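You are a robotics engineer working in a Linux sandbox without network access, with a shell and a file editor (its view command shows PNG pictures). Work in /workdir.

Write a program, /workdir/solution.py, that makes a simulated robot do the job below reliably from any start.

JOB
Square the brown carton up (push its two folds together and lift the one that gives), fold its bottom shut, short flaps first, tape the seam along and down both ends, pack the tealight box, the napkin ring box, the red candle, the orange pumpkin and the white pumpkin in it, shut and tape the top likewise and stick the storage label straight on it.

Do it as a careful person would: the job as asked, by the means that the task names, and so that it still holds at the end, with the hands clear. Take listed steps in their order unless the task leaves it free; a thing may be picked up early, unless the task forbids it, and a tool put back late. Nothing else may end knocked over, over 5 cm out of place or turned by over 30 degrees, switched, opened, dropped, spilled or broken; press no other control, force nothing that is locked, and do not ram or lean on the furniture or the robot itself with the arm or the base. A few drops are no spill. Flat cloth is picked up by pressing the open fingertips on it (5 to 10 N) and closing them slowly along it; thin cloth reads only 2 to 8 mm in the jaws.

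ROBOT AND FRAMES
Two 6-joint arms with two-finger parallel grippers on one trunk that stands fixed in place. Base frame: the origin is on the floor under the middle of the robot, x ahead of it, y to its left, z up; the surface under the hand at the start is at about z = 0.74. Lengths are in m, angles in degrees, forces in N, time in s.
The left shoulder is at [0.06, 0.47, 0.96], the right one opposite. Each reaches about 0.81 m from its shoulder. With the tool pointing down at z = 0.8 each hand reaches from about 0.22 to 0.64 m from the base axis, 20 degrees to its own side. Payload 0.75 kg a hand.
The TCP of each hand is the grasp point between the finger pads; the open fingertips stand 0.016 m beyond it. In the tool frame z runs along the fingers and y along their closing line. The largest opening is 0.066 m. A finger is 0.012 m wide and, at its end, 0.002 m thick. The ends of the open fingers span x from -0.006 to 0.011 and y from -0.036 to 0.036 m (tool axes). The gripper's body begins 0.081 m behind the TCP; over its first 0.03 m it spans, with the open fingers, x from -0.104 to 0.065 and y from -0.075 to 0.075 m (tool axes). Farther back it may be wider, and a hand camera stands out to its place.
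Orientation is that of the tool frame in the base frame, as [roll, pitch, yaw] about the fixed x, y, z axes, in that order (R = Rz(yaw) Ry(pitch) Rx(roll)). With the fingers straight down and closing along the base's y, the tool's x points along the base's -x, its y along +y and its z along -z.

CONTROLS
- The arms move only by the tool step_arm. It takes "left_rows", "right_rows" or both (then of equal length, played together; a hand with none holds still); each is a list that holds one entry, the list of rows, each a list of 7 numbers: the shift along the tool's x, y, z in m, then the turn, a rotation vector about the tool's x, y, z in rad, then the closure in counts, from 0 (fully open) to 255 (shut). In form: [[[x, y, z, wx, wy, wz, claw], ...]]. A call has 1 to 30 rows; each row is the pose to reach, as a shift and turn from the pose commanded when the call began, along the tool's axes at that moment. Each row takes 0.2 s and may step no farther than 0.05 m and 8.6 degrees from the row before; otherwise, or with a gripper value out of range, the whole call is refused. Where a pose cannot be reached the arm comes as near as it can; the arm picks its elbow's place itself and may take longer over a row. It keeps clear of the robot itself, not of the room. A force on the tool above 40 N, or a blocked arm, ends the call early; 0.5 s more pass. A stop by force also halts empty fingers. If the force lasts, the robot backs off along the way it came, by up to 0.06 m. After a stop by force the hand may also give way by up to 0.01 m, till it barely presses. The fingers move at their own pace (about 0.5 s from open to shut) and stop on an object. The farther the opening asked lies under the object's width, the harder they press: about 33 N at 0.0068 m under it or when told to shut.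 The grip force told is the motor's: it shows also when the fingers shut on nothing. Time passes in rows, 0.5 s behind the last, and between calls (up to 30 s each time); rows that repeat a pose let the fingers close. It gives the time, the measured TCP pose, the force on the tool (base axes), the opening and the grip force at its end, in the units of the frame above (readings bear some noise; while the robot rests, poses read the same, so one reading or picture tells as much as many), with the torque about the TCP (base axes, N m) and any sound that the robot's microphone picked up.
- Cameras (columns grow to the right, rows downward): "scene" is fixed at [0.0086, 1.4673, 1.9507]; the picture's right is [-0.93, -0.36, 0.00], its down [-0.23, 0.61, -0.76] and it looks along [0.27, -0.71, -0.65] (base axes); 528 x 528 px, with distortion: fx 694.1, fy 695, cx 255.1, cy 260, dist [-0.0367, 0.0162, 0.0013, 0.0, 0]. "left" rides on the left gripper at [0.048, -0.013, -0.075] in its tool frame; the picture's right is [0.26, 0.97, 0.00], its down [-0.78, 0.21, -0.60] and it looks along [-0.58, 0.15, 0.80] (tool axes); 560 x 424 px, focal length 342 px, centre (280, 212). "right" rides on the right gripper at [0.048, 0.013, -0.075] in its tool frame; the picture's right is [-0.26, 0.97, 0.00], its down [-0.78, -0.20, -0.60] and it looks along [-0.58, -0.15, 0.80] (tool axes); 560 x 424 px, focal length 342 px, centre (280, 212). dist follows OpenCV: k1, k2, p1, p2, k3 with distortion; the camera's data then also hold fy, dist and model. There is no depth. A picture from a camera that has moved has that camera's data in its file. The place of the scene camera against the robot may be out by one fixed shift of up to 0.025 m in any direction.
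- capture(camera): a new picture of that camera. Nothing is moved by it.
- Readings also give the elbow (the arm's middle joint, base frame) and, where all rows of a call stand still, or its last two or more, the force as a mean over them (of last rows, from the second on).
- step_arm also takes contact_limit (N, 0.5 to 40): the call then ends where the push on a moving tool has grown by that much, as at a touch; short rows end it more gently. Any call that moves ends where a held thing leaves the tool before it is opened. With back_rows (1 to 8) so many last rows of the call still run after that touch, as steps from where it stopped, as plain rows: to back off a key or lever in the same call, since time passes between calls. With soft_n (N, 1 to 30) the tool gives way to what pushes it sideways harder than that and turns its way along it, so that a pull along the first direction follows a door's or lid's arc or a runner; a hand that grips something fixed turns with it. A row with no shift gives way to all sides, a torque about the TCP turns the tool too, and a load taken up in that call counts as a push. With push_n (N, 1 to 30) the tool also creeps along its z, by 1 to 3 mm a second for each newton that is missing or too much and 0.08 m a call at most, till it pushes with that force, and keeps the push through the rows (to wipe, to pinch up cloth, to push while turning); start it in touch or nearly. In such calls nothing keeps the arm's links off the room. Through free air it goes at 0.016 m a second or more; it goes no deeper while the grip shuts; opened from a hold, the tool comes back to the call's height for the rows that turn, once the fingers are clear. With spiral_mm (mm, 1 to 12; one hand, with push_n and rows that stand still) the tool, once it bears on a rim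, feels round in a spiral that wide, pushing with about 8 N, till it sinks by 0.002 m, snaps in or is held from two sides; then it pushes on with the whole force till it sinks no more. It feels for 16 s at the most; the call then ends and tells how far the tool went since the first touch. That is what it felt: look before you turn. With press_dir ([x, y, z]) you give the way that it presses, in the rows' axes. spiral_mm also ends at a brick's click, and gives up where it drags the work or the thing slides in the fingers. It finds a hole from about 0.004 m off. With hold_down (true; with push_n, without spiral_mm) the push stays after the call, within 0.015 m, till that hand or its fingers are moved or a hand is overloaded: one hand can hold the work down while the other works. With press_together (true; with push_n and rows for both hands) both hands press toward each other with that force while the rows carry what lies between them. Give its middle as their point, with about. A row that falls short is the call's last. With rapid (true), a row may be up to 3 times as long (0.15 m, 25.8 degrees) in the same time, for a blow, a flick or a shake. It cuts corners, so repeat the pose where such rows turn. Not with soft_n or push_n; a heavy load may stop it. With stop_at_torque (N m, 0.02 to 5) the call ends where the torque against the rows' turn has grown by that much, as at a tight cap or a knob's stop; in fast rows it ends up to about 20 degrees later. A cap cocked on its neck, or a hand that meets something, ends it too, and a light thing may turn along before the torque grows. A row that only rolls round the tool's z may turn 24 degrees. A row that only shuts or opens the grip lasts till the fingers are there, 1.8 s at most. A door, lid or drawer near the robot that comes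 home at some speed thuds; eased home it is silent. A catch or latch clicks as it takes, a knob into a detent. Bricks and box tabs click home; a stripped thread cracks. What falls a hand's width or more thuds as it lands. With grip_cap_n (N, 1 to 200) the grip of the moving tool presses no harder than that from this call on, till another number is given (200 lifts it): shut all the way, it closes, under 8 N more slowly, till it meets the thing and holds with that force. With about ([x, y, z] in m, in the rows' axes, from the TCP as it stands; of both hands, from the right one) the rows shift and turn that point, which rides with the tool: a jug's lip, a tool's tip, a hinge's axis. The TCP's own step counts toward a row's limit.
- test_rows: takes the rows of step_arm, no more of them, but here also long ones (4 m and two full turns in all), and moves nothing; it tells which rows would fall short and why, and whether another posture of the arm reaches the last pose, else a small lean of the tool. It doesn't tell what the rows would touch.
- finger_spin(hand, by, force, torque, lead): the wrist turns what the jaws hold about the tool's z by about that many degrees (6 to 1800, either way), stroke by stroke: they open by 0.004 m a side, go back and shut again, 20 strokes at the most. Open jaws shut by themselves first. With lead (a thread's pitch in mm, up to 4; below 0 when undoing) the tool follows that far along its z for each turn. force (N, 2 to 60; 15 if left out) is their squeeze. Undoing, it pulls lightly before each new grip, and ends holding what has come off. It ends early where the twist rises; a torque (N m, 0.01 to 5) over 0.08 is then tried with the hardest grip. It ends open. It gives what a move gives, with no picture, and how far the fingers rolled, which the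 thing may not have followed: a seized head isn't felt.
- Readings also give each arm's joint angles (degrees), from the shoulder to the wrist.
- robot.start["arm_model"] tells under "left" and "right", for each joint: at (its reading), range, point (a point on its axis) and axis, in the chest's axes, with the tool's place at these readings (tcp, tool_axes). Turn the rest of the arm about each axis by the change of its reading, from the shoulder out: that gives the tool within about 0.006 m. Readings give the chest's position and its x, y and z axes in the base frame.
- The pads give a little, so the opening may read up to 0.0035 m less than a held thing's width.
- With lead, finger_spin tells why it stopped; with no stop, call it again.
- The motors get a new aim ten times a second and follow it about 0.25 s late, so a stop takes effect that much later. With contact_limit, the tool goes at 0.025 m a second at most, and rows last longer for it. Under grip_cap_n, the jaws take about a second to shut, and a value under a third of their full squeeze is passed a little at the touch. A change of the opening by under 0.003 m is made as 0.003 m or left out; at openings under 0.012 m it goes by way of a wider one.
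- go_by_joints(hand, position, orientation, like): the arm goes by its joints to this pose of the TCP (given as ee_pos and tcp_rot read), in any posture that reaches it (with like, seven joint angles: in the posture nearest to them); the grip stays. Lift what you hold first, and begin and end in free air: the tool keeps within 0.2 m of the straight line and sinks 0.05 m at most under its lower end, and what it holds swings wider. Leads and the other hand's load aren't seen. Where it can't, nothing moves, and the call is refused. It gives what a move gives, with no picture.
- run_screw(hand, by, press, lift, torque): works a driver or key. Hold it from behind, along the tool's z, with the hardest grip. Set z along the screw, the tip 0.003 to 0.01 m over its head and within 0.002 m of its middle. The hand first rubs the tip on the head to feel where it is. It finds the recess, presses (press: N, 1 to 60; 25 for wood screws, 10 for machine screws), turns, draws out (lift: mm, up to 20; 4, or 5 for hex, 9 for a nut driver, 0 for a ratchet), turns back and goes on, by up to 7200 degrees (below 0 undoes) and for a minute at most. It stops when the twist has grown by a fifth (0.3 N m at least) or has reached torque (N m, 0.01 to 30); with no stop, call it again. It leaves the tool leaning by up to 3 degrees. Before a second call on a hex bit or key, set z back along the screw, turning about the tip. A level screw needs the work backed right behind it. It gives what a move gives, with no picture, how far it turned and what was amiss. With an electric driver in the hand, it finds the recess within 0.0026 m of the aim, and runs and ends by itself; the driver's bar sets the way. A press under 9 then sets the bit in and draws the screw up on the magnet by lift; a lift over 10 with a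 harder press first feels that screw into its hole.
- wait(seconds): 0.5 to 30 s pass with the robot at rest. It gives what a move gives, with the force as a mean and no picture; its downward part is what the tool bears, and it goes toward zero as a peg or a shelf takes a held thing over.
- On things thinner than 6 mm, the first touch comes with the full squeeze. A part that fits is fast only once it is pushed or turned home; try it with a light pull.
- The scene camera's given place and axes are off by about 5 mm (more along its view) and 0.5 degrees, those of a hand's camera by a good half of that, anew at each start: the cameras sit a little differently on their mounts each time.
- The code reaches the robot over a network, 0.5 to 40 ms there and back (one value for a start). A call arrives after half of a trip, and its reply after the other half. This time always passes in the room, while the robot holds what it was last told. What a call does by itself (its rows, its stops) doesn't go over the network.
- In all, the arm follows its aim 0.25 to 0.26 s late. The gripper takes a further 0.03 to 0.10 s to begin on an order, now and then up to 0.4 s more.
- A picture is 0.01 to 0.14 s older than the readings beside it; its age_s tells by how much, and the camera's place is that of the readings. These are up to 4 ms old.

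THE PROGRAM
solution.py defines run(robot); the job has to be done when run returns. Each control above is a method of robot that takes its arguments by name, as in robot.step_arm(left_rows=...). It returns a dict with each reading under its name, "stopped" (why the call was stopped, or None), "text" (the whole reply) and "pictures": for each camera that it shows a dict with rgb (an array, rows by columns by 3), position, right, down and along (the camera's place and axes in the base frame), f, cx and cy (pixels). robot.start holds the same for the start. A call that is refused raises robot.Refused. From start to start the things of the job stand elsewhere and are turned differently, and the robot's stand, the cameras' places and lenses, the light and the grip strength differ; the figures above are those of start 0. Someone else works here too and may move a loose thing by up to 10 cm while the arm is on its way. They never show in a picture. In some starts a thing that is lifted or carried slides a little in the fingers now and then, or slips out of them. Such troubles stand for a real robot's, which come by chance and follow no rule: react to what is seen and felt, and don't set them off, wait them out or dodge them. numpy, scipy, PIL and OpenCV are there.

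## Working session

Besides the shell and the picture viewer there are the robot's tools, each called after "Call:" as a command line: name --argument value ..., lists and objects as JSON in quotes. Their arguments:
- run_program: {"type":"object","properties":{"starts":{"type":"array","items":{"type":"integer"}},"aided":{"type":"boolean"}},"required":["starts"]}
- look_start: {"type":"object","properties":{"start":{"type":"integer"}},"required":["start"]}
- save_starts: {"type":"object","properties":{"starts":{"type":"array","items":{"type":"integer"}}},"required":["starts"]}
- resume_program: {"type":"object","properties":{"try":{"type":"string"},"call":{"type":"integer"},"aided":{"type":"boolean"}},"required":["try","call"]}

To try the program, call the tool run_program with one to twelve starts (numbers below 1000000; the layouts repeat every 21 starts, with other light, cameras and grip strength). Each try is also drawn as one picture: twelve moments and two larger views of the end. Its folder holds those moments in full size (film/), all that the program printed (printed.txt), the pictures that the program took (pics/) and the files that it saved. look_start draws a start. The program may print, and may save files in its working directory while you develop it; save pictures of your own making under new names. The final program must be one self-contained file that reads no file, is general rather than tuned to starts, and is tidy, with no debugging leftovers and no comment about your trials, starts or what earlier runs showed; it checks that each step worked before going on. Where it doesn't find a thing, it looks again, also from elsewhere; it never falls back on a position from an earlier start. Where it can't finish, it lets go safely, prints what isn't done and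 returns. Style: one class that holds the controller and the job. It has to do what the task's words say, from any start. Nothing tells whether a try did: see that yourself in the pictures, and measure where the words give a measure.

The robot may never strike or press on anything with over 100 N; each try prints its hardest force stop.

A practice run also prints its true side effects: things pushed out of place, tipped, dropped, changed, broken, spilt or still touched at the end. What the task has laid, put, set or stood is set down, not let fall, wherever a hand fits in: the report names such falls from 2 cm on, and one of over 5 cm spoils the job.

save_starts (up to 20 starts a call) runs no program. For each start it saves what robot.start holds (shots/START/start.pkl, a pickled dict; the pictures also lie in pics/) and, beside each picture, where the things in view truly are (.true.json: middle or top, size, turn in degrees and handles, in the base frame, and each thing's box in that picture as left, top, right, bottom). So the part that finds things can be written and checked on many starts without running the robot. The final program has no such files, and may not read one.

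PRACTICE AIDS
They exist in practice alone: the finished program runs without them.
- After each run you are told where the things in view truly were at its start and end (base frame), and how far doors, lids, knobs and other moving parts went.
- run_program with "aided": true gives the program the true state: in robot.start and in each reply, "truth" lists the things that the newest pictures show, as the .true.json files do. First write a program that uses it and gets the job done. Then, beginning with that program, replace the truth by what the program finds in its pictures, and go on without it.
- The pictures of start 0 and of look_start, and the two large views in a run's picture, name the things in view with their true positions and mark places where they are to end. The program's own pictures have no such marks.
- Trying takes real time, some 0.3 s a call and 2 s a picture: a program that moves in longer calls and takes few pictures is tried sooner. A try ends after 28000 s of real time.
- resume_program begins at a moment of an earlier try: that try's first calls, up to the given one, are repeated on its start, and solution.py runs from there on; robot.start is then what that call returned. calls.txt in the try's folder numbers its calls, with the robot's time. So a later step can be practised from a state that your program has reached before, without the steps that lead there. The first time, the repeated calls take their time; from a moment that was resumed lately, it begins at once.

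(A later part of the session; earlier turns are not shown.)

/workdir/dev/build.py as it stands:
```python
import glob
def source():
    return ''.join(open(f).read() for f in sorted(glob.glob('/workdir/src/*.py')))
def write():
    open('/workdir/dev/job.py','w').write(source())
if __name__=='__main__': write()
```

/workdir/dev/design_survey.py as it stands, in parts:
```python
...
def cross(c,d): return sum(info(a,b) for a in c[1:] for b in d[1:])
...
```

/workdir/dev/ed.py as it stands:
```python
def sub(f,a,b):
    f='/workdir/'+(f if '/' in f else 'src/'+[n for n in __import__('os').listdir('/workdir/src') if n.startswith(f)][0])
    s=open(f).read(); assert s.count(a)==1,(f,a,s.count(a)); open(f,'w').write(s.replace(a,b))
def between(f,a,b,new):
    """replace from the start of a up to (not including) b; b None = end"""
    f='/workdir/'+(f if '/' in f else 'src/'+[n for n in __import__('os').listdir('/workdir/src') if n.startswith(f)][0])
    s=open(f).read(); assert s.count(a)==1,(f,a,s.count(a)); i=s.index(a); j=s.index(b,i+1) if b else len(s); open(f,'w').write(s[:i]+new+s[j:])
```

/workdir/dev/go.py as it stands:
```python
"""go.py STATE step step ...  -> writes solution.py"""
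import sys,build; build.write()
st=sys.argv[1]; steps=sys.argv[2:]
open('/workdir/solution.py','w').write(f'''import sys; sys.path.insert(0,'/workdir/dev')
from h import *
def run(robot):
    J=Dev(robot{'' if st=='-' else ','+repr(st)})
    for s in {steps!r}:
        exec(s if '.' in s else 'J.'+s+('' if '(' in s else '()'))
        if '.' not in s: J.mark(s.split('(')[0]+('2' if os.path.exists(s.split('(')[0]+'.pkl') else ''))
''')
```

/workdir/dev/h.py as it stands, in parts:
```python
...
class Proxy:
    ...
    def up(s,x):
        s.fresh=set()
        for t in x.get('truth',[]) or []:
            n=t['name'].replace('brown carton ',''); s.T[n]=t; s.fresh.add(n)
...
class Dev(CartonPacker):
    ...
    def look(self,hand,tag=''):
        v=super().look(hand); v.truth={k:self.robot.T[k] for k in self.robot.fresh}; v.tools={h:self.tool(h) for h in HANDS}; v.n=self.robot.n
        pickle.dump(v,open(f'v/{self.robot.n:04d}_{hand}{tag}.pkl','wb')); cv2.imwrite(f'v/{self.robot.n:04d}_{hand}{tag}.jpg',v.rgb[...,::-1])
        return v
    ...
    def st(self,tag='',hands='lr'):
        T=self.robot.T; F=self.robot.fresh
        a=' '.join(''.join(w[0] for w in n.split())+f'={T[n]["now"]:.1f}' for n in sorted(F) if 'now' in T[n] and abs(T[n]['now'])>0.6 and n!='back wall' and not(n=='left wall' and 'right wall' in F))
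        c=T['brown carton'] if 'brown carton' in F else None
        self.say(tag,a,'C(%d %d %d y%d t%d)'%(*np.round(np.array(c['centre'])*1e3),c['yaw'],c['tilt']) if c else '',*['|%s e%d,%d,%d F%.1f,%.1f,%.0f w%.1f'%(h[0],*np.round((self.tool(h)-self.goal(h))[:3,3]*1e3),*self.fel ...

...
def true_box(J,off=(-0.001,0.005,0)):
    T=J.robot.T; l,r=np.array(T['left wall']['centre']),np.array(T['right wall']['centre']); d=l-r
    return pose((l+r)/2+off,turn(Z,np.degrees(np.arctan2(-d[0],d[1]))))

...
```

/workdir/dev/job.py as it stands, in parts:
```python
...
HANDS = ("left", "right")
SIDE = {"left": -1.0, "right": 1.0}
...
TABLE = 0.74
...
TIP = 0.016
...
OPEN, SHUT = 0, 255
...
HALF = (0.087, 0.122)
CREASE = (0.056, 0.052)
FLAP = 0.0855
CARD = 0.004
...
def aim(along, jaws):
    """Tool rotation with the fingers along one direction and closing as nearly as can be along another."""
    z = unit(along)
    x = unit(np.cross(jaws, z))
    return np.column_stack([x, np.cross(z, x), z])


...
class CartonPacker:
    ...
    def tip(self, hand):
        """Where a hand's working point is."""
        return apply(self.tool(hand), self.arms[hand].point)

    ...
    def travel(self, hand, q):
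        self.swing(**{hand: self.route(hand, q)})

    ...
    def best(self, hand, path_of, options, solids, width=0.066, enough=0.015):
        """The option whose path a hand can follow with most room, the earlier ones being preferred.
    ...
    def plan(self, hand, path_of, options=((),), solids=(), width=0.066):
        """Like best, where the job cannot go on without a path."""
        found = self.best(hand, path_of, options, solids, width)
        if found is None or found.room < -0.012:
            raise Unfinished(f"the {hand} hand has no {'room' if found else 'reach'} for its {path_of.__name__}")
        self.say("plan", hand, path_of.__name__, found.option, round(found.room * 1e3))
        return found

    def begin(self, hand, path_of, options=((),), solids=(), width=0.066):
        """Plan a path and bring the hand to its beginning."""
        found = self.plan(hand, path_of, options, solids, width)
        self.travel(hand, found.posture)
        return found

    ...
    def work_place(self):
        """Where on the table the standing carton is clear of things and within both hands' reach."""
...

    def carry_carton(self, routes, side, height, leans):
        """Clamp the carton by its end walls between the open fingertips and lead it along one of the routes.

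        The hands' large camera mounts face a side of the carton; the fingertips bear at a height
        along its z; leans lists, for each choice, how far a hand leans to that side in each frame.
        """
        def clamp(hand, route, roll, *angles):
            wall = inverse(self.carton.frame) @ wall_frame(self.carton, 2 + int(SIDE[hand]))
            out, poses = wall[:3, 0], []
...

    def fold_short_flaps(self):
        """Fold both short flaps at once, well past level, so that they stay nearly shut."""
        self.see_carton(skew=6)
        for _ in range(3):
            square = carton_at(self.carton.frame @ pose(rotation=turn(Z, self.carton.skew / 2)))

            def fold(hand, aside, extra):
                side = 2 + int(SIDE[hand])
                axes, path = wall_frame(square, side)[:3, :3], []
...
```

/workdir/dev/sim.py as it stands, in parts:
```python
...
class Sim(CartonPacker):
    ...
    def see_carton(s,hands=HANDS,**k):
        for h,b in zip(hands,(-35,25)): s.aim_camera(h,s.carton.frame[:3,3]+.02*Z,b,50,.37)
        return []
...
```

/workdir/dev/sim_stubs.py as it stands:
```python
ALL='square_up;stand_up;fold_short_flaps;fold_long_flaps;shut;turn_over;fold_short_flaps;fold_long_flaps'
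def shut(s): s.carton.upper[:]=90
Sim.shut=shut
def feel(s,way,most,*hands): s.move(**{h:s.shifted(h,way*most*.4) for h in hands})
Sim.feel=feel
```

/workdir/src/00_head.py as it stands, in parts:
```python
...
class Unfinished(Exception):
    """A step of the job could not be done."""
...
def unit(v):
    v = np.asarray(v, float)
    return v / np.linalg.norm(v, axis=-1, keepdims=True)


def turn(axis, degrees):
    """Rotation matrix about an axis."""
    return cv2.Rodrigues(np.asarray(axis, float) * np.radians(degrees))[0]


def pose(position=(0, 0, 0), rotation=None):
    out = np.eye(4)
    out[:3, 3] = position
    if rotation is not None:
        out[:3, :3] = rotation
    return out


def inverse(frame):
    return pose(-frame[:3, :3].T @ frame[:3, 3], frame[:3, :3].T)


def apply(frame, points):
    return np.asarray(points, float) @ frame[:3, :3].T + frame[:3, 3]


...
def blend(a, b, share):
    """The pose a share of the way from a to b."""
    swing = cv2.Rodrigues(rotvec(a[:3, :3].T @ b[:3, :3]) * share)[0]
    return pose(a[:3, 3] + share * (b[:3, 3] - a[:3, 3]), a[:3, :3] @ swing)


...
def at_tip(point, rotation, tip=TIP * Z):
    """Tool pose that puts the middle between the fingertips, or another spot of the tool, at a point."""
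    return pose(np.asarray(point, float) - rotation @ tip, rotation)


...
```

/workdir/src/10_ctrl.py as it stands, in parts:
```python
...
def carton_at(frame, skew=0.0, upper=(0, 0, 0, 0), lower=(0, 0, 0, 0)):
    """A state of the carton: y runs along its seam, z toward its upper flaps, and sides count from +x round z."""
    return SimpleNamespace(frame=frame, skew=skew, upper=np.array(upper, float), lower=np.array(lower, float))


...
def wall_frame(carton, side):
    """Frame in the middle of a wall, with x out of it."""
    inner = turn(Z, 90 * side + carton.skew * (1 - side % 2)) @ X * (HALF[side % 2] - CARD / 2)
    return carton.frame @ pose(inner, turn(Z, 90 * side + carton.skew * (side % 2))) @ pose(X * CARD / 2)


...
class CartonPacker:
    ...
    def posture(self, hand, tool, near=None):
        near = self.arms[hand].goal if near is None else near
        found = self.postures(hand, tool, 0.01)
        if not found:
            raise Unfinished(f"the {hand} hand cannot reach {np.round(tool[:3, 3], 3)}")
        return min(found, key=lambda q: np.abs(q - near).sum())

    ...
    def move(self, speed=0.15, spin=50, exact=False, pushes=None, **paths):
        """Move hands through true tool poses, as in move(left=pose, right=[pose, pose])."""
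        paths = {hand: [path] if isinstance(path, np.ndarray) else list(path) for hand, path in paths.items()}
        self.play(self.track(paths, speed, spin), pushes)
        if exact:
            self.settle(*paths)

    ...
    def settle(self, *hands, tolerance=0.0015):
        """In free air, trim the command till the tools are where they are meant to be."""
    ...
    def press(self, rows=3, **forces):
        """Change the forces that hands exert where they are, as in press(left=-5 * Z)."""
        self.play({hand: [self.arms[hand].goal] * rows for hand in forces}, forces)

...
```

Call:
run_program --starts '[5]' --aided true

```text
start 5: the program crashed; ended at 154 s after 99 calls; force stops 0; side effects: decor carton right is still touched; decor carton left is still touched; picture: runs/045_start5/film.png
truly, at the start (base frame, m): brown carton middle [0.45, -0.015, 0.742], turned -90.0 degrees; tealight box middle [0.5, 0.196, 0.758], turned 86.0 degrees; brown carton inside top [0.4, -0.015, 0.828], turned -90.0 degrees; napkin ring box middle [0.525, 0.389, 0.76], turned -142.0 degrees; red candle middle [0.638, 0.074, 0.761], turned 150.0 degrees; orange pumpkin middle [0.412, 0.186, 0.762], turned -51.0 degrees; white pumpkin middle [0.377, 0.388, 0.762], turned 151.0 degrees; storage label middle [0.675, -0.44, 0.815], turned -90.0 degrees; brown carton back bottom flap middle [0.351, -0.185, 0.752], turned to 0.0 degrees (shut 90.0, open 0.0); brown carton front bottom flap middle [0.351, -0.015, 0.742], turned to 0.0 degrees (shut 90.0, open 0.0); brown carton right bottom flap middle [0.355, -0.22, 0.745], turned to -0.0 degrees (shut 90.0, open 0.0); brown carton left bottom flap middle [0.355, 0.02, 0.749], turned to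 0.0 degrees (shut 90.0, open 0.0); brown carton back wall middle [0.45, -0.185, 0.752], turned to 178.0 degrees (shut 90.0, open 0.0); brown carton left wall middle [0.45, 0.02, 0.749], turned to 2.0 degrees (shut 90.0, open 0.0); brown carton right wall middle [0.45, -0.22, 0.745], turned to 2.0 degrees (shut 90.0, open 0.0); brown carton back top flap middle [0.549, -0.185, 0.752], turned to 0.0 degrees (shut 90.0, open 0.0)
truly, at the end (base frame, m): brown carton middle [0.429, -0.011, 0.778], turned -92.0 degrees; tealight box middle [0.5, 0.196, 0.758], turned 86.0 degrees; napkin ring box middle [0.525, 0.389, 0.76], turned -142.0 degrees; red candle middle [0.638, 0.074, 0.761], turned 150.0 degrees; orange pumpkin middle [0.412, 0.186, 0.762], turned -51.0 degrees; storage label middle [0.675, -0.44, 0.815], turned -90.0 degrees; brown carton left wall middle [0.433, 0.072, 0.822], turned to 48.9 degrees (shut 90.0, open 0.0); brown carton right wall middle [0.423, -0.161, 0.893], turned to 48.9 degrees (shut 90.0, open 0.0); brown carton left bottom flap middle [0.338, 0.076, 0.822], turned to -0.1 degrees (shut 90.0, open 0.0); brown carton right bottom flap middle [0.328, -0.156, 0.893], turned to 0.4 degrees (shut 90.0, open 0.0); brown carton left top flap middle [0.528, 0.068, 0.822], turned to 0.0 degrees (shut 90.0, open 0.0); brown carton back wall middle [0.426, -0.078, 0.937], turned to 131.1 degrees (shut 90.0, open 0.0); brown carton front bottom flap middle [0.33, -0.006, 0.778], turned to 0.7 degrees (shut 90.0, open 0.0); brown carton right top flap middle [0.517, -0.165, 0.893], turned to 0.0 degrees (shut 90.0, open 0.0); brown carton back bottom flap middle [0.328, -0.073, 0.937], turned to 0.1 degrees (shut 90.0, open 0.0); brown carton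 front top flap middle [0.528, -0.015, 0.778], turned to 0.0 degrees (shut 90.0, open 0.0)
truly, parts that move: brown carton back bottom flap turns from 90 (shut) to 0 (open) degrees: 0 at the start, 0 to 0.1 on the way, 0.1 at the end; brown carton front bottom flap turns from 90 (shut) to 0 (open) degrees: 0 at the start, 0 to 0.9 on the way, 0.7 at the end; brown carton right bottom flap turns from 90 (shut) to 0 (open) degrees: -0 at the start, -0 to 0.4 on the way, 0.4 at the end; brown carton left bottom flap turns from 90 (shut) to 0 (open) degrees: 0 at the start, -0.1 to 0 on the way, -0.1 at the end; brown carton back wall turns from 90 (shut) to 0 (open) degrees: 178 at the start, 45 to 178 on the way, 131.1 at the end; brown carton left wall turns from 90 (shut) to 0 (open) degrees: 2 at the start, 2 to 135 on the way, 48.9 at the end; brown carton right wall turns from 90 (shut) to 0 (open) degrees: 2 at the start, 2 to 135 on the way, 48.9 at the end; brown carton back top flap turns from 90 (shut) to 0 (open) degrees: 0 at the start, 0 to 0.1 on the way, 0.1 at the end
 |r e-1,1,-2 F0.7,-2.7,-16 w25.6
[74 106s] bend 5 rw=2.7 C(429 -28 748 y-91 t2) |l e2,-3,3 F0.6,7.3,-5 w65.9 |r e-2,1,-1 F0.0,-7.0,-12 w26.0
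[75 107s] bend 6 rw=8.3 C(429 -28 744 y-91 t1) |l e2,-3,3 F1.2,9.4,-11 w65.9 |r e-2,3,-1 F0.7,-10.2,-11 w26.9
[76 108s] bend 7 fbf=0.9 rw=12.9 C(429 -28 743 y-91 t1) |l e3,-3,3 F1.4,9.2,-12 w65.9 |r e-1,3,-1 F-0.5,-10.5,-23 w27.2
[77 110s] bend 6 fbf=0.9 rw=20.4 C(430 -28 743 y-91 t1) |l e3,-3,3 F1.4,7.4,-12 w65.9 |r e-1,3,0 F0.5,-7.7,-14 w26.7
[78 111s] bend 6 fbf=0.9 rw=30.9 C(430 -29 743 y-91 t1) |l e3,-3,3 F0.3,5.6,-2 w65.9 |r e1,2,1 F0.3,-5.2,-17 w25.8
[79 113s] bend 6 fbf=0.9 rw=43.1 C(430 -30 743 y-91 t1) |l e3,-3,3 F-0.0,4.1,2 w65.9 |r e0,2,1 F2.0,-1.9,-19 w25.2
[80 117s] bend 9 fbf=0.9 rw=82.5 C(425 -26 809 y-91 t34) |l e-2,-5,0 F0.8,0.6,-6 w65.9 |r e-3,4,0 F-0.8,-1.8,-2 w24.6
[81 121s] bend 9 fbf=0.9 rw=135.0 C(423 3 850 y-90 t63) |l e-5,-7,2 F1.1,-0.5,-3 w65.9 |r e-5,5,0 F-0.9,-2.3,-1 w24.8
[83 128s] bend 6 fbf=0.9 rw=107.3 C(424 -10 797 y-92 t27) |l e-1,-4,1 F-1.3,2.4,11 w65.9 |r e1,1,0 F0.2,-1.3,3 w24.6
[84 131s] bend -11 rw=87.7 C(437 -14 762 y-93 t9) |l e9,8,1 F-0.0,3.5,4 w65.9 |r e5,-5,0 F0.5,-1.8,-1 w25.1
[92 140s] carton q0.53 err [-0.  4. -2.] y0.1 skew -7.5 [0. 0. 0. 0.]
[92 140s]  rw=82.7 
[93 142s] MARK square_up
[93 142s] work place 0.39 -0.03 25 0.0063
[93 142s] plan left clamp ('left', 0, 0, 30, 25, 10.0, 0, 0) 49
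[94 146s] plan right clamp ('right', 0, 0, 30, 25, 10.0, 0, 0) 50
[99 154s] clamp fbf=0.7 rw=48.9  |l e-21,-23,1 F-0.4,1.0,-2 w65.9 |r e-14,16,1 F-0.4,-1.7,-0 w65.9
Traceback (most recent call last):
  File "solution.py", line 7, in run
    getattr(J,name)(); J.mark(name)
    ~~~~~~~~~~~~~~~^^
  File "/workdir/dev/job.py", line 1208, in stand_up
    self.carry_carton([[start, lifted, blend(lifted, over, 0.5), over, end]], X, 0.008,
    ~~~~~~~~~~~~~~~~~^^^^^^^^^^^^^^^^^^^^^^^^^^^^^^^^^^^^^^^^^^^^^^^^^^^^^^^^^^^^^^^^^^
  File "/workdir/dev/job.py", line 1197, in carry_carton
    raise Unfinished("the carton is not between the hands")
job.Unfinished: the carton is not between the hands
```

```bash
cd /workdir; cat > solution.py <<'EOF'
import sys; sys.path.insert(0,'/workdir/dev')
from h import *
def run(robot):
    J=Dev(robot,'042_start13/square_up'); T=J.robot.T
    first=True
    for h in HANDS: J.arms[h].point=TIP*Z
    for claw,lean in ((0,30),(0,12),(0,2),(255,20),(120,20)):
        J.look('left'); J.look('right')
        B=true_box(J,(-.002,.003,0)); P={}
        for h in HANDS:
            out=-SIDE[h]*Y; jaws=np.cross(out,Z); J.arms[h].claw=claw
            P[h]=B@at_tip(out*.125+.012*Z,turn(jaws,lean)@aim(-out,jaws))
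            if first: J.travel(h,J.posture(h,P[h]@pose(-.02*Z)))
        first=False
        J.move(exact=True,**{h:P[h]@pose(-.015*Z) for h in HANDS}); J.move(.03,**P); J.press(**{h:SIDE[h]*2.5*B[:3,1] for h in HANDS})
        c=np.array(T['brown carton']['centre']); J.st((claw,lean))
        for d in (.025*B[:3,0],0*X,.025*Z,0*X):
            J.move(.03,**{h:pose(d)@P[h] for h in HANDS}); J.st((d*1e3).round())
        J.look('left'); J.look('right')
        J.move(pushes={h:0*Z for h in HANDS},**{h:P[h]@pose(-.02*Z) for h in HANDS})
EOF
```

```text
(no output)
```

Call:
resume_program --try "042_start13" --call 82 --aided true

```text
start 13: the program ran to its end; ended at 191 s after 71 calls; force stops 0; side effects: none; picture: runs/046_start13/film.png
truly, at the start (base frame, m): brown carton middle [0.391, 0.14, 0.742], turned -94.0 degrees; tealight box middle [0.391, 0.502, 0.758], turned -53.0 degrees; brown carton inside top [0.342, 0.143, 0.828], turned -94.0 degrees; napkin ring box middle [0.628, 0.128, 0.76], turned 115.0 degrees; red candle middle [0.603, 0.229, 0.761], turned -4.0 degrees; orange pumpkin middle [0.509, 0.358, 0.762], turned 2.0 degrees; white pumpkin middle [0.293, 0.501, 0.762], turned -118.0 degrees; storage label middle [0.649, -0.373, 0.815], turned -125.0 degrees; brown carton back wall middle [0.379, -0.03, 0.752], turned to 178.0 degrees (shut 90.0, open 0.0); brown carton back bottom flap middle [0.281, -0.023, 0.752], turned to 0.0 degrees (shut 90.0, open 0.0); brown carton back top flap middle [0.478, -0.037, 0.752], turned to 0.0 degrees (shut 90.0, open 0.0); brown carton front bottom flap middle [0.293, 0.147, 0.742], turned to 0.0 degrees (shut 90.0, open 0.0); brown carton left wall middle [0.394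, 0.175, 0.749], turned to 2.0 degrees (shut 90.0, open 0.0); brown carton left bottom flap middle [0.299, 0.181, 0.749], turned to 0.0 degrees (shut 90.0, open 0.0); brown carton front top flap middle [0.49, 0.133, 0.742], turned to 0.0 degrees (shut 90.0, open 0.0); brown carton left top flap middle [0.488, 0.168, 0.749], turned to 0.0 degrees (shut 90.0, open 0.0)
truly, at the end (base frame, m): brown carton middle [0.356, 0.039, 0.742], turned -94.0 degrees; tealight box middle [0.391, 0.502, 0.758], turned -53.0 degrees; napkin ring box middle [0.628, 0.128, 0.76], turned 115.0 degrees; red candle middle [0.603, 0.229, 0.761], turned -4.0 degrees; orange pumpkin middle [0.509, 0.358, 0.762], turned 2.0 degrees; white pumpkin middle [0.293, 0.501, 0.762], turned -118.0 degrees; storage label middle [0.649, -0.373, 0.815], turned -125.0 degrees; brown carton left wall middle [0.363, 0.155, 0.829], turned to 85.9 degrees (shut 90.0, open 0.0); brown carton right wall middle [0.347, -0.089, 0.828], turned to 85.9 degrees (shut 90.0, open 0.0); brown carton left bottom flap middle [0.268, 0.161, 0.829], turned to 0.0 degrees (shut 90.0, open 0.0); brown carton right bottom flap middle [0.253, -0.082, 0.828], turned to -0.0 degrees (shut 90.0, open 0.0); brown carton right top flap middle [0.442, -0.095, 0.828], turned to 0.0 degrees (shut 90.0, open 0.0); brown carton left top flap middle [0.458, 0.149, 0.829], turned to 0.0 degrees (shut 90.0, open 0.0); brown carton back wall middle [0.355, 0.027, 0.915], turned to 94.1 degrees (shut 90.0, open 0.0); brown carton back bottom flap middle [0.256, 0.034, 0.915], turned to 0.1 degrees (shut 90.0, open 0.0); brown carton back top flap middle [0.454, 0.021, 0.915], turned to 0.1 degrees (shut 90.0, open 0.0)
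truly, parts that move: brown carton back wall turns from 90 (shut) to 0 (open) degrees: 178 at the start, 92.5 to 178 on the way, 94.1 at the end; brown carton back bottom flap turns from 90 (shut) to 0 (open) degrees: 0 at the start, 0 to 0.1 on the way, 0.1 at the end; brown carton back top flap turns from 90 (shut) to 0 (open) degrees: 0 at the start, 0 to 0.1 on the way, 0.1 at the end; brown carton front bottom flap turns from 90 (shut) to 0 (open) degrees: 0 at the start, 0 to 0 on the way, 0 at the end; brown carton left wall turns from 90 (shut) to 0 (open) degrees: 2 at the start, 2 to 87.5 on the way, 85.9 at the end; brown carton left bottom flap turns from 90 (shut) to 0 (open) degrees: 0 at the start, 0 to 0 on the way, 0 at the end; brown carton front top flap turns from 90 (shut) to 0 (open) degrees: 0 at the start, 0 to 0.5 on the way, 0.5 at the end; brown carton left top flap turns from 90 (shut) to 0 (open) degrees: 0 at the start, 0 to 0 on the way, 0 at the end
,2 w66.1 |r e-1,0,-2 F-4.2,-8.1,2 w66.1
[95 144s] [ 0.  0. 25.] rw=83.4 C(362 41 742 y-94 t0) |l e0,1,1 F-0.7,3.5,0 w66.1 |r e-2,0,-3 F-3.2,-6.8,2 w66.1
[96 145s] [0. 0. 0.] rw=82.1 C(361 41 742 y-94 t0) |l e-1,1,0 F-3.8,6.4,1 w66.1 |r e-3,0,-1 F-5.1,-9.0,0 w66.1
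[106 151s] (0, 12) rw=83.9 C(361 41 742 y-94 t0) |l e2,0,1 F1.4,1.4,1 w66.1 |r e1,1,1 F-0.9,-3.5,1 w66.1
[107 152s] [25. -2.  0.] rw=83.9 C(384 39 742 y-95 t0) |l e1,0,1 F-1.5,3.6,-0 w66.1 |r e-2,1,2 F-0.1,-1.5,0 w66.1
[108 154s] [0. 0. 0.] rw=83.5 C(361 42 742 y-95 t0) |l e2,1,0 F-1.2,4.0,-0 w65.9 |r e-1,1,1 F1.5,0.5,-2 w66.1
[109 155s] [ 0.  0. 25.] rw=83.5 C(356 41 764 y-94 t1) |l e-2,0,-1 F-0.2,2.5,-0 w66.1 |r e-3,0,-1 F0.1,-1.5,0 w66.1
[110 157s] [0. 0. 0.] rw=83.6 C(360 41 742 y-95 t0) |l e1,0,1 F-2.1,4.6,-0 w66.1 |r e-1,1,2 F0.3,-1.3,-2 w66.1
[120 162s] (0, 2) rw=84.4 C(359 41 742 y-95 t0) |l e1,0,1 F-0.6,3.8,0 w66.1 |r e0,1,0 F-0.4,-2.8,1 w66.1
[121 164s] [25. -2.  0.] rw=85.2 C(383 38 742 y-95 t0) |l e0,-1,1 F0.3,2.3,0 w66.1 |r e-2,1,-1 F-0.2,-1.9,1 w66.1
[122 165s] [0. 0. 0.] rw=84.9 C(359 39 742 y-95 t0) |l e0,-2,1 F-0.1,2.8,0 w65.9 |r e-1,0,-2 F-1.2,-4.1,-1 w66.1
[123 167s] [ 0.  0. 25.] rw=86.8 C(350 37 763 y-95 t4) |l e-2,-2,-1 F0.4,2.2,1 w66.1 |r e-2,0,-3 F2.9,2.3,2 w66.1
[124 168s] [0. 0. 0.] rw=87.5 C(353 36 744 y-95 t3) |l e-1,-1,5 F-1.4,4.3,1 w65.5 |r e-1,1,2 F-1.0,-3.4,0 w65.9
[133 173s] (255, 20) rw=87.2 C(355 36 742 y-94 t0) |l e1,0,0 F-0.1,3.3,0 w0.0 |r e3,0,0 F1.1,-1.5,1 w0.0
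[134 175s] [25. -2.  0.] rw=86.9 C(355 36 742 y-94 t0) |l e0,-1,2 F2.0,0.9,1 w0.0 |r e1,-1,1 F0.7,-1.7,2 w0.0
[135 176s] [0. 0. 0.] rw=86.7 C(355 36 742 y-94 t0) |l e0,-1,1 F-0.1,3.1,1 w0.0 |r e0,-1,-1 F-1.6,-5.1,-0 w0.0
[136 178s] [ 0.  0. 25.] rw=87.1 C(355 37 742 y-94 t0) |l e-1,-1,1 F0.9,2.1,1 w0.0 |r e0,-1,-1 F0.1,-2.8,1 w0.0
[137 179s] [0. 0. 0.] rw=86.7 C(355 37 742 y-94 t0) |l e0,-1,1 F-0.3,3.4,-1 w0.0 |r e2,-1,1 F-1.2,-4.6,-1 w0.0
[146 184s] (120, 20) rw=86.8 C(355 38 742 y-94 t0) |l e1,-1,-1 F0.4,2.8,1 w34.9 |r e0,-1,-1 F-1.5,-4.7,0 w34.9
[147 186s] [25. -2.  0.] rw=86.7 C(355 38 742 y-94 t0) |l e-1,-1,0 F0.6,1.9,-1 w34.9 |r e1,-1,1 F-2.2,-5.2,0 w34.9
[148 187s] [0. 0. 0.] rw=86.2 C(355 38 742 y-94 t0) |l e-1,-1,-1 F-2.8,5.6,1 w34.9 |r e-1,-1,-2 F-2.1,-5.6,-1 w34.9
[149 189s] [ 0.  0. 25.] rw=86.7 C(356 39 742 y-94 t0) |l e-1,-1,-1 F-0.6,3.5,0 w34.9 |r e-2,-1,-1 F-1.3,-4.6,2 w34.9
[150 190s] [0. 0. 0.] rw=86.0 C(356 39 742 y-94 t0) |l e0,-1,0 F-2.9,5.9,-0 w34.9 |r e0,0,-1 F-1.8,-5.2,-0 w34.9
```

```bash
cd /workdir && head -5 runs/046_start13/printed.txt; cat dev/x_stand.py | head -50; cut -c1-150 runs/023_start5/printed.txt | tail -22
```

```text
resumed 82 125.6 125.6
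[92 139s] (0, 30) rw=83.8 C(383 36 742 y-94 t0) |l e3,1,0 F-0.2,3.3,0 w66.1 |r e1,0,0 F-4.1,-7.8,0 w66.1
[93 141s] [25. -2.  0.] rw=83.7 C(386 36 742 y-94 t0) |l e1,1,1 F-0.5,2.9,-1 w66.1 |r e0,0,0 F0.5,-1.8,-1 w66.1
[94 142s] [0. 0. 0.] rw=83.1 C(364 39 742 y-94 t0) |l e2,1,1 F-2.1,5.0,2 w66.1 |r e-1,0,-2 F-4.2,-8.1,2 w66.1
[95 144s] [ 0.  0. 25.] rw=83.4 C(362 41 742 y-94 t0) |l e0,1,1 F-0.7,3.5,0 w66.1 |r e-2,0,-3 F-3.2,-6.8,2 w66.1
import sys; sys.path.insert(0,'/workdir/dev')
from h import *
def run(robot):
    J=Dev(robot,'012_start5/60'); F=J.flat
    PL=J.arms['left'].point=np.array([-0.005,0,TIP]); P=J.arms['right'].point
    def lf(p,t):
        R=turn(X,-t)@aim(-Z,X); return pose(np.array(p)-R@PL,R)
    def rt(p,t):
        R=turn(X,t)@aim(-Z,Y); return pose(np.array(p)-R@P,R)
    def hold(th,slope,psi,yaw,y,lift,el,er):
        v=0.24*Y+turn(X,-th)@Y*0.17; d=np.linalg.norm(v); b=np.degrees(np.arctan2(-v[2],v[1]))
        R=turn(Z,yaw)@turn(X,-slope)@turn(Y,psi)
        A=d/2*Y-turn(X,b)@Y*0.24
        z=-min((R@(A+s*0.14*X))[2] for s in (-1,1))+0.004*np.cos(np.radians(psi))+lift
        K=F@pose([0,y,z],R)
        return K@lf(d/2*Y,90-el),K@rt(-d/2*Y,90-er),K[:3,1]
    last=[np.array((60,24.4,0,0,-0.04,0,41.6,96.4))]
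    def to(*a,f=3,n=3):
        W=[hold(*w) for w in np.linspace(last[0],a,n+1)[1:]]; last[0]=np.array(a)
        J.move(left=[w[0] for w in W],right=[w[1] for w in W],speed=0.06,spin=25,pushes=dict(left=-f*W[-1][2],right=f*W[-1][2])); J.st(a[:4])
    print([gap(J.goal(h),w) for h,w in zip(HANDS,hold(60,24.4,0,0,-0.04,0,90.4,47.6))]); last[0][6:]=90.4,47.6
    to(70,3,0,0,-0.02,0,65,40)
    to(100,0,0,0,-0.02,0.003,35,20)
    to(135,0,0,0,-0.02,0.005,25,15,f=4)
    to(135,0,45,0,-0.02,0.01,25,15,f=4)
    to(135,0,90,10,-0.03,0.01,25,5,f=4); J.snap()
    to(135,0,90,35,-0.05,0.004,25,-15,f=4)
    to(135,0,90,35,-0.05,-0.001,25,-15,f=4,n=1);J.snap()
    J.mark('U135')
    to(110,0,90,35,-0.05,-0.001,25,-20,f=1.5)
    to(90,0,90,35,-0.05,-0.001,25,-25,f=0)
    to(60,0,90,35,-0.05,-0.001,25,-25,f=0)
    J.look('right'); J.look('left'); J.snap(); J.st()
    J.mark('U')
resumed 71 75.8 75.8
[(np.float64(0.0048278237561684275), np.float64(3.9461586758661266e-14)), (np.float64(0.0027442955563135116), np.float64(1.5998829819053614e-14))]
[72 78s] (70, 3, 0, 0) rw=71.3 C(446 27 793 y-89 t26) |l e-3,-5,-1 F2.4,-0.8,-11 w65.9 |r e-2,3,0 F-1.0,-2.9,-3 w65.9
[73 80s] (100, 0, 0, 0) rw=103.4 C(444 8 819 y-89 t40) |l e-4,-5,1 F-0.3,1.6,-5 w65.9 |r e-7,7,-1 F-1.3,-1.8,-2 w65.9
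[74 82s] (135, 0, 0, 0) rw=135.0 C(443 -29 831 y-90 t47) |l e-3,-2,0 F-1.7,5.6,-4 w65.9 |r e-3,1,-2 F-1.6,-5.3,-2 w65.9
[75 84s] (135, 0, 45, 0) rw=135.0 C(382 -30 912 y-126 t60) |l e-2,-1,-1 F0.3,3.1,-3 w65.9 |r e-2,2,-3 F-0.3,-3.6,-3 w65.9
[76 87s] (135, 0, 90, 10) rw=135.0 C(360 -52 894 y-126 t90) |l e1,2,0 F-1.9,6.0,-3 w65.9 |r e-4,3,-2 F-0.3,-3.9,-2 w65.9
[78 89s] (135, 0, 90, 35) rw=135.0 C(374 -112 888 y-100 t90) |l e-2,-1,-1 F-7.4,10.6,-2 w65.9 |r e-1,1,-2 F2.8,-2.5,0 w65.7
[79 90s] (135, 0, 90, 35) rw=135.0 C(374 -112 883 y-100 t90) |l e-2,-1,0 F-4.2,5.9,-2 w65.9 |r e-1,1,-2 F2.7,-2.6,2 w65.7
[81 91s] MARK U135
[82 93s] (110, 0, 90, 35) rw=112.9 C(360 -84 881 y-97 t90) |l e-1,-1,1 F1.8,-3.1,0 w65.9 |r e-6,8,-2 F-0.7,-0.6,-1 w65.9
[83 94s] (90, 0, 90, 35) rw=100.2 C(357 -69 881 y-93 t90) |l e0,-1,1 F0.7,-1.3,-1 w65.9 |r e-1,0,-2 F-0.6,-0.3,0 w65.9
[84 95s] (60, 0, 90, 35) rw=100.2 C(357 -69 881 y-93 t90) |l e0,0,2 F1.3,-2.0,-1 w65.9 |r e0,1,0 F0.7,0.6,1 w65.9
[87 95s]  rw=100.2 C(357 -69 881 y-93 t90) |l e0,0,2 F1.3,-2.0,-1 w65.9 |r e0,1,0 F0.7,0.6,1 w65.9
[88 96s] MARK U
```

```bash
cd /workdir && grep -E 'slide|carton q' runs/045_start5/printed.txt; python3 - <<'EOF'
import sys; sys.path.insert(0,'dev')
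from ed import *
between('40','    def carry_carton(','    def fold_short_flaps','''    def tip_carton(self, height, angle, grips):
        """Clamp the carton by its end walls and set it down at the work place, turned about its seam to an angle.

        height is that of its middle then; grips lists the places on the walls, as x and z, to choose from.
        The fingertips meet the walls nearly end on, for only their pads grip card.
        """
        start, end = self.carton.frame, self.work_place() @ pose(height * Z, turn(Y, angle))
        lifted, over = [pose((TABLE + 0.195 - frame[2, 3]) * Z) @ frame for frame in (start, end)]
        frames = [start, lifted, blend(lifted, over, 0.5), over, pose(0.012 * Z) @ end, pose(-0.001 * Z) @ end]

        def clamp(hand, grip, lean, roll):
            wall = inverse(start) @ wall_frame(self.carton, 2 + int(SIDE[hand]))
            out = wall[:3, 0]
            jaws = turn(out, roll) @ unit(np.cross(out, start[2, :3]))
            touch = at_tip(apply(wall, [CARD / 2, SIDE[hand] * grip[0], grip[1]]), turn(jaws, lean) @ aim(-out, jaws))
            return [start @ touch @ pose(-0.025 * Z), *[frame @ touch for frame in frames], end @ touch @ pose(-0.025 * Z)]

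        def choices(hand, grip):
            return hand, clamp, list(itertools.product([hand], [grip], (9, -5), range(-90, 91, 15))), self.room("carton")

        def room(grip):
            plans = [self.best(*choices(hand, grip)) for hand in HANDS]
            return min(0.008, *[plan.room if plan else -1 for plan in plans])

        def squeeze(frame, force):
            return {hand: SIDE[hand] * force * frame[:3, 1] for hand in HANDS}

        grip, paths = max(grips, key=room), {}
        for hand in HANDS:
            self.arms[hand].point, self.arms[hand].claw = TIP * Z, OPEN
            paths[hand] = self.begin(*choices(hand, grip)).path
        self.settle(*HANDS)
        self.move(0.04, **{hand: paths[hand][1] for hand in HANDS})
        self.press(**squeeze(start, 5.5))
        for stage, frame in enumerate(frames[1:], 2):
            self.st("carry")
            if abs(np.linalg.norm(self.tip("left") - self.tip("right")) - 2 * HALF[1] - CARD) > 0.015:
                raise Unfinished("the carton is not between the hands")
            self.move(0.06, 30, pushes=squeeze(frame, 5.5), **{hand: paths[hand][stage] for hand in HANDS})
        self.carton.frame = end
        self.press(**squeeze(end, 0))
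        self.move(0.05, **{hand: paths[hand][-1] for hand in HANDS})
        self.st("down")

    def stand_up(self):
        """Stand the lying carton at the work place with its bottom up."""
        self.tip_carton(CREASE[0] + FLAP, 0, [(0.02, 0), (0.035, 0)])

    def turn_over(self):
        """Lay the carton on its side, and from there on its taped bottom."""
        self.see_carton(skew=1, flaps=0)
        self.tip_carton(HALF[0] + CARD / 2, 90, [(-0.02, 0), (-0.035, 0)])
        self.see_carton(skew=0, flaps=0)
        self.tip_carton(CREASE[0] + CARD / 2, 180, [(0.035, -0.03), (0.042, -0.035)])
        self.carton = carton_at(self.carton.frame @ pose(rotation=turn(Y, 180)), lower=(90, 90, 90, 90))

''')
sub('40','''            return hand, clamp, list(itertools.product([hand], [grip], (9, -5), range(-90, 91, 15))), self.room("carton")
''','''            rolls = [roll for roll in range(-90, 91, 15)
                     if abs(grip[1]) + 0.033 * abs((turn(Y, roll) @ start[2, :3])[0]) < CREASE[1] - 0.01]
            return hand, clamp, list(itertools.product([hand], [grip], (9, -5), rolls)), self.room("carton")
''')
EOF
python3 dev/build.py; OMP_NUM_THREADS=1 python3 dev/sim.py | cut -c1-200; python3 dev/go.py 042_start13/square_up stand_up fold_short_flaps fold_long_flaps
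```

```text
[45 68s] carton q0.58 err [-0.  4. -4.] y-0.2 skew -88.3 [0. 0. 0. 0.]
[45 68s] plan left slide ('left', 25) 36
[46 72s] plan right slide ('right', 25) 50
[58 88s] carton q0.57 err [ 0.  5. -4.] y-0.4 skew -88.0 [0. 0. 0. 0.]
[92 140s] carton q0.53 err [-0.  4. -2.] y0.1 skew -7.5 [0. 0. 0. 0.]
5 FAIL turn_over: the left hand has no room for its clamp t=206 calls=99 cpu=10 {'wp': '0.39,-0.04,30'}
0 FAIL turn_over: the left hand has no room for its clamp t=195 calls=91 cpu=8 {'wp': '0.40,-0.02,30'}
2 FAIL turn_over: the left hand has no room for its clamp t=211 calls=100 cpu=10 {'wp': '0.41,-0.04,35'}
4 FAIL turn_over: the left hand has no room for its clamp t=190 calls=90 cpu=7 {'wp': '0.38,-0.02,30'}
7 FAIL turn_over: the left hand has no room for its clamp t=204 calls=98 cpu=10 {'wp': '0.40,-0.02,30'}
8 FAIL turn_over: the left hand has no room for its clamp t=206 calls=98 cpu=12 {'slide': -1, 'wp': '0.35,-0.06,30'}
9 FAIL turn_over: the left hand has no room for its clamp t=195 calls=90 cpu=9 {'wp': '0.40,-0.02,30'}
13 FAIL turn_over: the left hand has no room for its clamp t=192 calls=90 cpu=8 {'wp': '0.38,-0.02,30'}
16 FAIL turn_over: the left hand has no room for its clamp t=198 calls=89 cpu=10 {'wp': '0.35,0.06,35', 'clamp': -9}
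18 FAIL turn_over: the left hand has no room for its clamp t=192 calls=89 cpu=9 {'wp': '0.39,-0.03,30'}
20 FAIL turn_over: the left hand has no room for its clamp t=193 calls=91 cpu=8 {'wp': '0.39,-0.02,30'}
```

Call:
resume_program --try "042_start13" --call 82 --aided true

```text
start 13: the program crashed; ended at 246 s after 48 calls; force stops 1, the hardest at 52 N; side effects: decor carton back bottom is still touched; picture: runs/047_start13/film.png
truly, at the start (base frame, m): brown carton middle [0.391, 0.14, 0.742], turned -94.0 degrees; tealight box middle [0.391, 0.502, 0.758], turned -53.0 degrees; brown carton inside top [0.342, 0.143, 0.828], turned -94.0 degrees; napkin ring box middle [0.628, 0.128, 0.76], turned 115.0 degrees; red candle middle [0.603, 0.229, 0.761], turned -4.0 degrees; orange pumpkin middle [0.509, 0.358, 0.762], turned 2.0 degrees; white pumpkin middle [0.293, 0.501, 0.762], turned -118.0 degrees; storage label middle [0.649, -0.373, 0.815], turned -125.0 degrees; brown carton back wall middle [0.379, -0.03, 0.752], turned to 178.0 degrees (shut 90.0, open 0.0); brown carton back bottom flap middle [0.281, -0.023, 0.752], turned to 0.0 degrees (shut 90.0, open 0.0); brown carton back top flap middle [0.478, -0.037, 0.752], turned to 0.0 degrees (shut 90.0, open 0.0); brown carton front bottom flap middle [0.293, 0.147, 0.742], turned to 0.0 degrees (shut 90.0, open 0.0); brown carton left wall middle [0.394, 0.175, 0.749], turned to 2.0 degrees (shut 90.0, open 0.0); brown carton left bottom flap middle [0.299, 0.181, 0.749], turned to 0.0 degrees (shut 90.0, open 0.0); brown carton front top flap middle [0.49, 0.133, 0.742], turned to 0.0 degrees (shut 90.0, open 0.0); brown carton left top flap middle [0.488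, 0.168, 0.749], turned to 0.0 degrees (shut 90.0, open 0.0)
truly, at the end (base frame, m): brown carton middle [0.35, -0.143, 0.882], turned -21.0 degrees; tealight box middle [0.391, 0.502, 0.758], turned -53.0 degrees; napkin ring box middle [0.628, 0.128, 0.76], turned 115.0 degrees; red candle middle [0.603, 0.229, 0.761], turned -4.0 degrees; orange pumpkin middle [0.509, 0.358, 0.762], turned 2.0 degrees; white pumpkin middle [0.293, 0.501, 0.762], turned -118.0 degrees; storage label middle [0.649, -0.373, 0.815], turned -125.0 degrees; brown carton left bottom flap middle [0.292, -0.032, 0.976], turned to -0.4 degrees (shut 90.0, open 0.0); brown carton back bottom flap middle [0.461, -0.01, 0.98], turned to 0.1 degrees (shut 90.0, open 0.0); brown carton left wall middle [0.292, -0.032, 0.882], turned to 71.0 degrees (shut 90.0, open 0.0); brown carton back wall middle [0.461, -0.01, 0.881], turned to 109.0 degrees (shut 90.0, open 0.0); brown carton left top flap middle [0.292, -0.032, 0.787], turned to 0.0 degrees (shut 90.0, open 0.0); brown carton front bottom flap middle [0.35, -0.144, 0.98], turned to -1.3 degrees (shut 90.0, open 0.0); brown carton right bottom flap middle [0.518, -0.121, 0.976], turned to 1.3 degrees (shut 90.0, open 0.0); brown carton back top flap middle [0.461, -0.011, 0.783], turned to 1.0 degrees (shut 90.0, open 0.0); brown carton right wall middle [0.519, -0.122, 0.882], turned to 71.0 degrees (shut 90.0, open 0.0)
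truly, parts that move: brown carton back wall turns from 90 (shut) to 0 (open) degrees: 178 at the start, 96.7 to 178 on the way, 109 at the end; brown carton back bottom flap turns from 90 (shut) to 0 (open) degrees: 0 at the start, -1.3 to 0.2 on the way, 0.1 at the end; brown carton back top flap turns from 90 (shut) to 0 (open) degrees: 0 at the start, 0 to 1 on the way, 1 at the end; brown carton front bottom flap turns from 90 (shut) to 0 (open) degrees: 0 at the start, -1.9 to 0 on the way, -1.3 at the end; brown carton left wall turns from 90 (shut) to 0 (open) degrees: 2 at the start, 2 to 83.3 on the way, 71 at the end; brown carton left bottom flap turns from 90 (shut) to 0 (open) degrees: 0 at the start, -0.4 to 2.7 on the way, -0.4 at the end; brown carton front top flap turns from 90 (shut) to 0 (open) degrees: 0 at the start, 0 to 1.7 on the way, 1.7 at the end; brown carton left top flap turns from 90 (shut) to 0 (open) degrees: 0 at the start, 0 to 0 on the way, 0 at the end
 149s] carry rw=82.0 C(297 -57 891 y-60 t89) |l e-4,-2,1 F-9.6,12.3,1 w66.1 |r e0,0,1 F2.6,-4.7,0 w66.1
[95 152s] down rw=82.0 C(300 -58 881 y-59 t90) |l e0,-1,-2 F-0.3,0.3,-1 w66.1 |r e1,-1,2 F1.4,1.2,0 w66.1
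[96 153s] MARK stand_up
[102 165s] carton q0.55 err [-1.  4.  1.] y0.3 skew -8.1 [ 1.  2. -1. -0.]
[102 165s]  rw=82.0 C(300 -58 881 y-59 t90)
[102 165s] plan left fold ('left', 0, 0) 50
[103 170s] plan right fold ('right', 0, 0) 50
[110 187s] short held bbf=-1.3 fbf=-1.4 ftf=1.5 lbf=2.4 rbf=1.4 rw=44.6 C(330 -101 882 y8 t90) |l e5,-13,31 F-5.3,7.3,26 w66.1 |r e2,-3,-1 F-0.9,-1.5,5 w66.1
[117 196s] carton q0.18 err [-64. -35.   0.] y-35.4 skew 0.1 [-0. 80.  2. 85.]
[117 196s]  bbf=-1.1 fbf=-1.3 ftf=1.7 rbf=1.3 rw=65.7 C(338 -133 881 y-21 t90)
[123 217s] carton q0.31 err [-147.  185.    2.] y-27.7 skew 3.6 [-1. 72. -1. 72.]
[123 217s]  bbf=-1.1 fbf=-1.3 ftf=1.7 lw=65.7 rbf=1.3 C(338 -133 881 y-21 t90)
[124 231s] MARK fold_short_flaps
[124 231s] plan left wedge (0,) 50
[125 237s] plan right press ('right', 0, -15, -1.0) 50
[130] !! step_arm stopped in row 1 (right hand): the force on the tool passed its limit at 52 N (the readings are from after the stop); the commanded pose is now the measured one []
Traceback (most recent call last):
  File "solution.py", line 6, in run
    exec(s if '.' in s else 'J.'+s+('' if '(' in s else '()'))
    ~~~~^^^^^^^^^^^^^^^^^^^^^^^^^^^^^^^^^^^^^^^^^^^^^^^^^^^^^^
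  File "<string>", line 1, in <module>
  File "/workdir/dev/job.py", line 1285, in fold_long_flaps
    self.move(0.08, exact=True, **{first: far(carton.upper[0], 0.008), second: hold[1:3]})
    ~~~~~~~~~^^^^^^^^^^^^^^^^^^^^^^^^^^^^^^^^^^^^^^^^^^^^^^^^^^^^^^^^^^^^^^^^^^^^^^^^^^^^^
  File "/workdir/dev/job.py", line 517, in move
    self.settle(*paths)
    ~~~~~~~~~~~^^^^^^^^
  File "/workdir/dev/job.py", line 539, in settle
    self.play({hand: [self.arms[hand].goal] for hand in off})
    ~~~~~~~~~^^^^^^^^^^^^^^^^^^^^^^^^^^^^^^^^^^^^^^^^^^^^^^^^
  File "/workdir/dev/job.py", line 489, in play
    raise Unfinished(f"a move was stopped: {reply['stopped']}")
job.Unfinished: a move was stopped: stopped in row 1 (right hand): the force on the tool passed its limit at 52 N (the readings are from after the stop); the commanded pose is now the measured one
```

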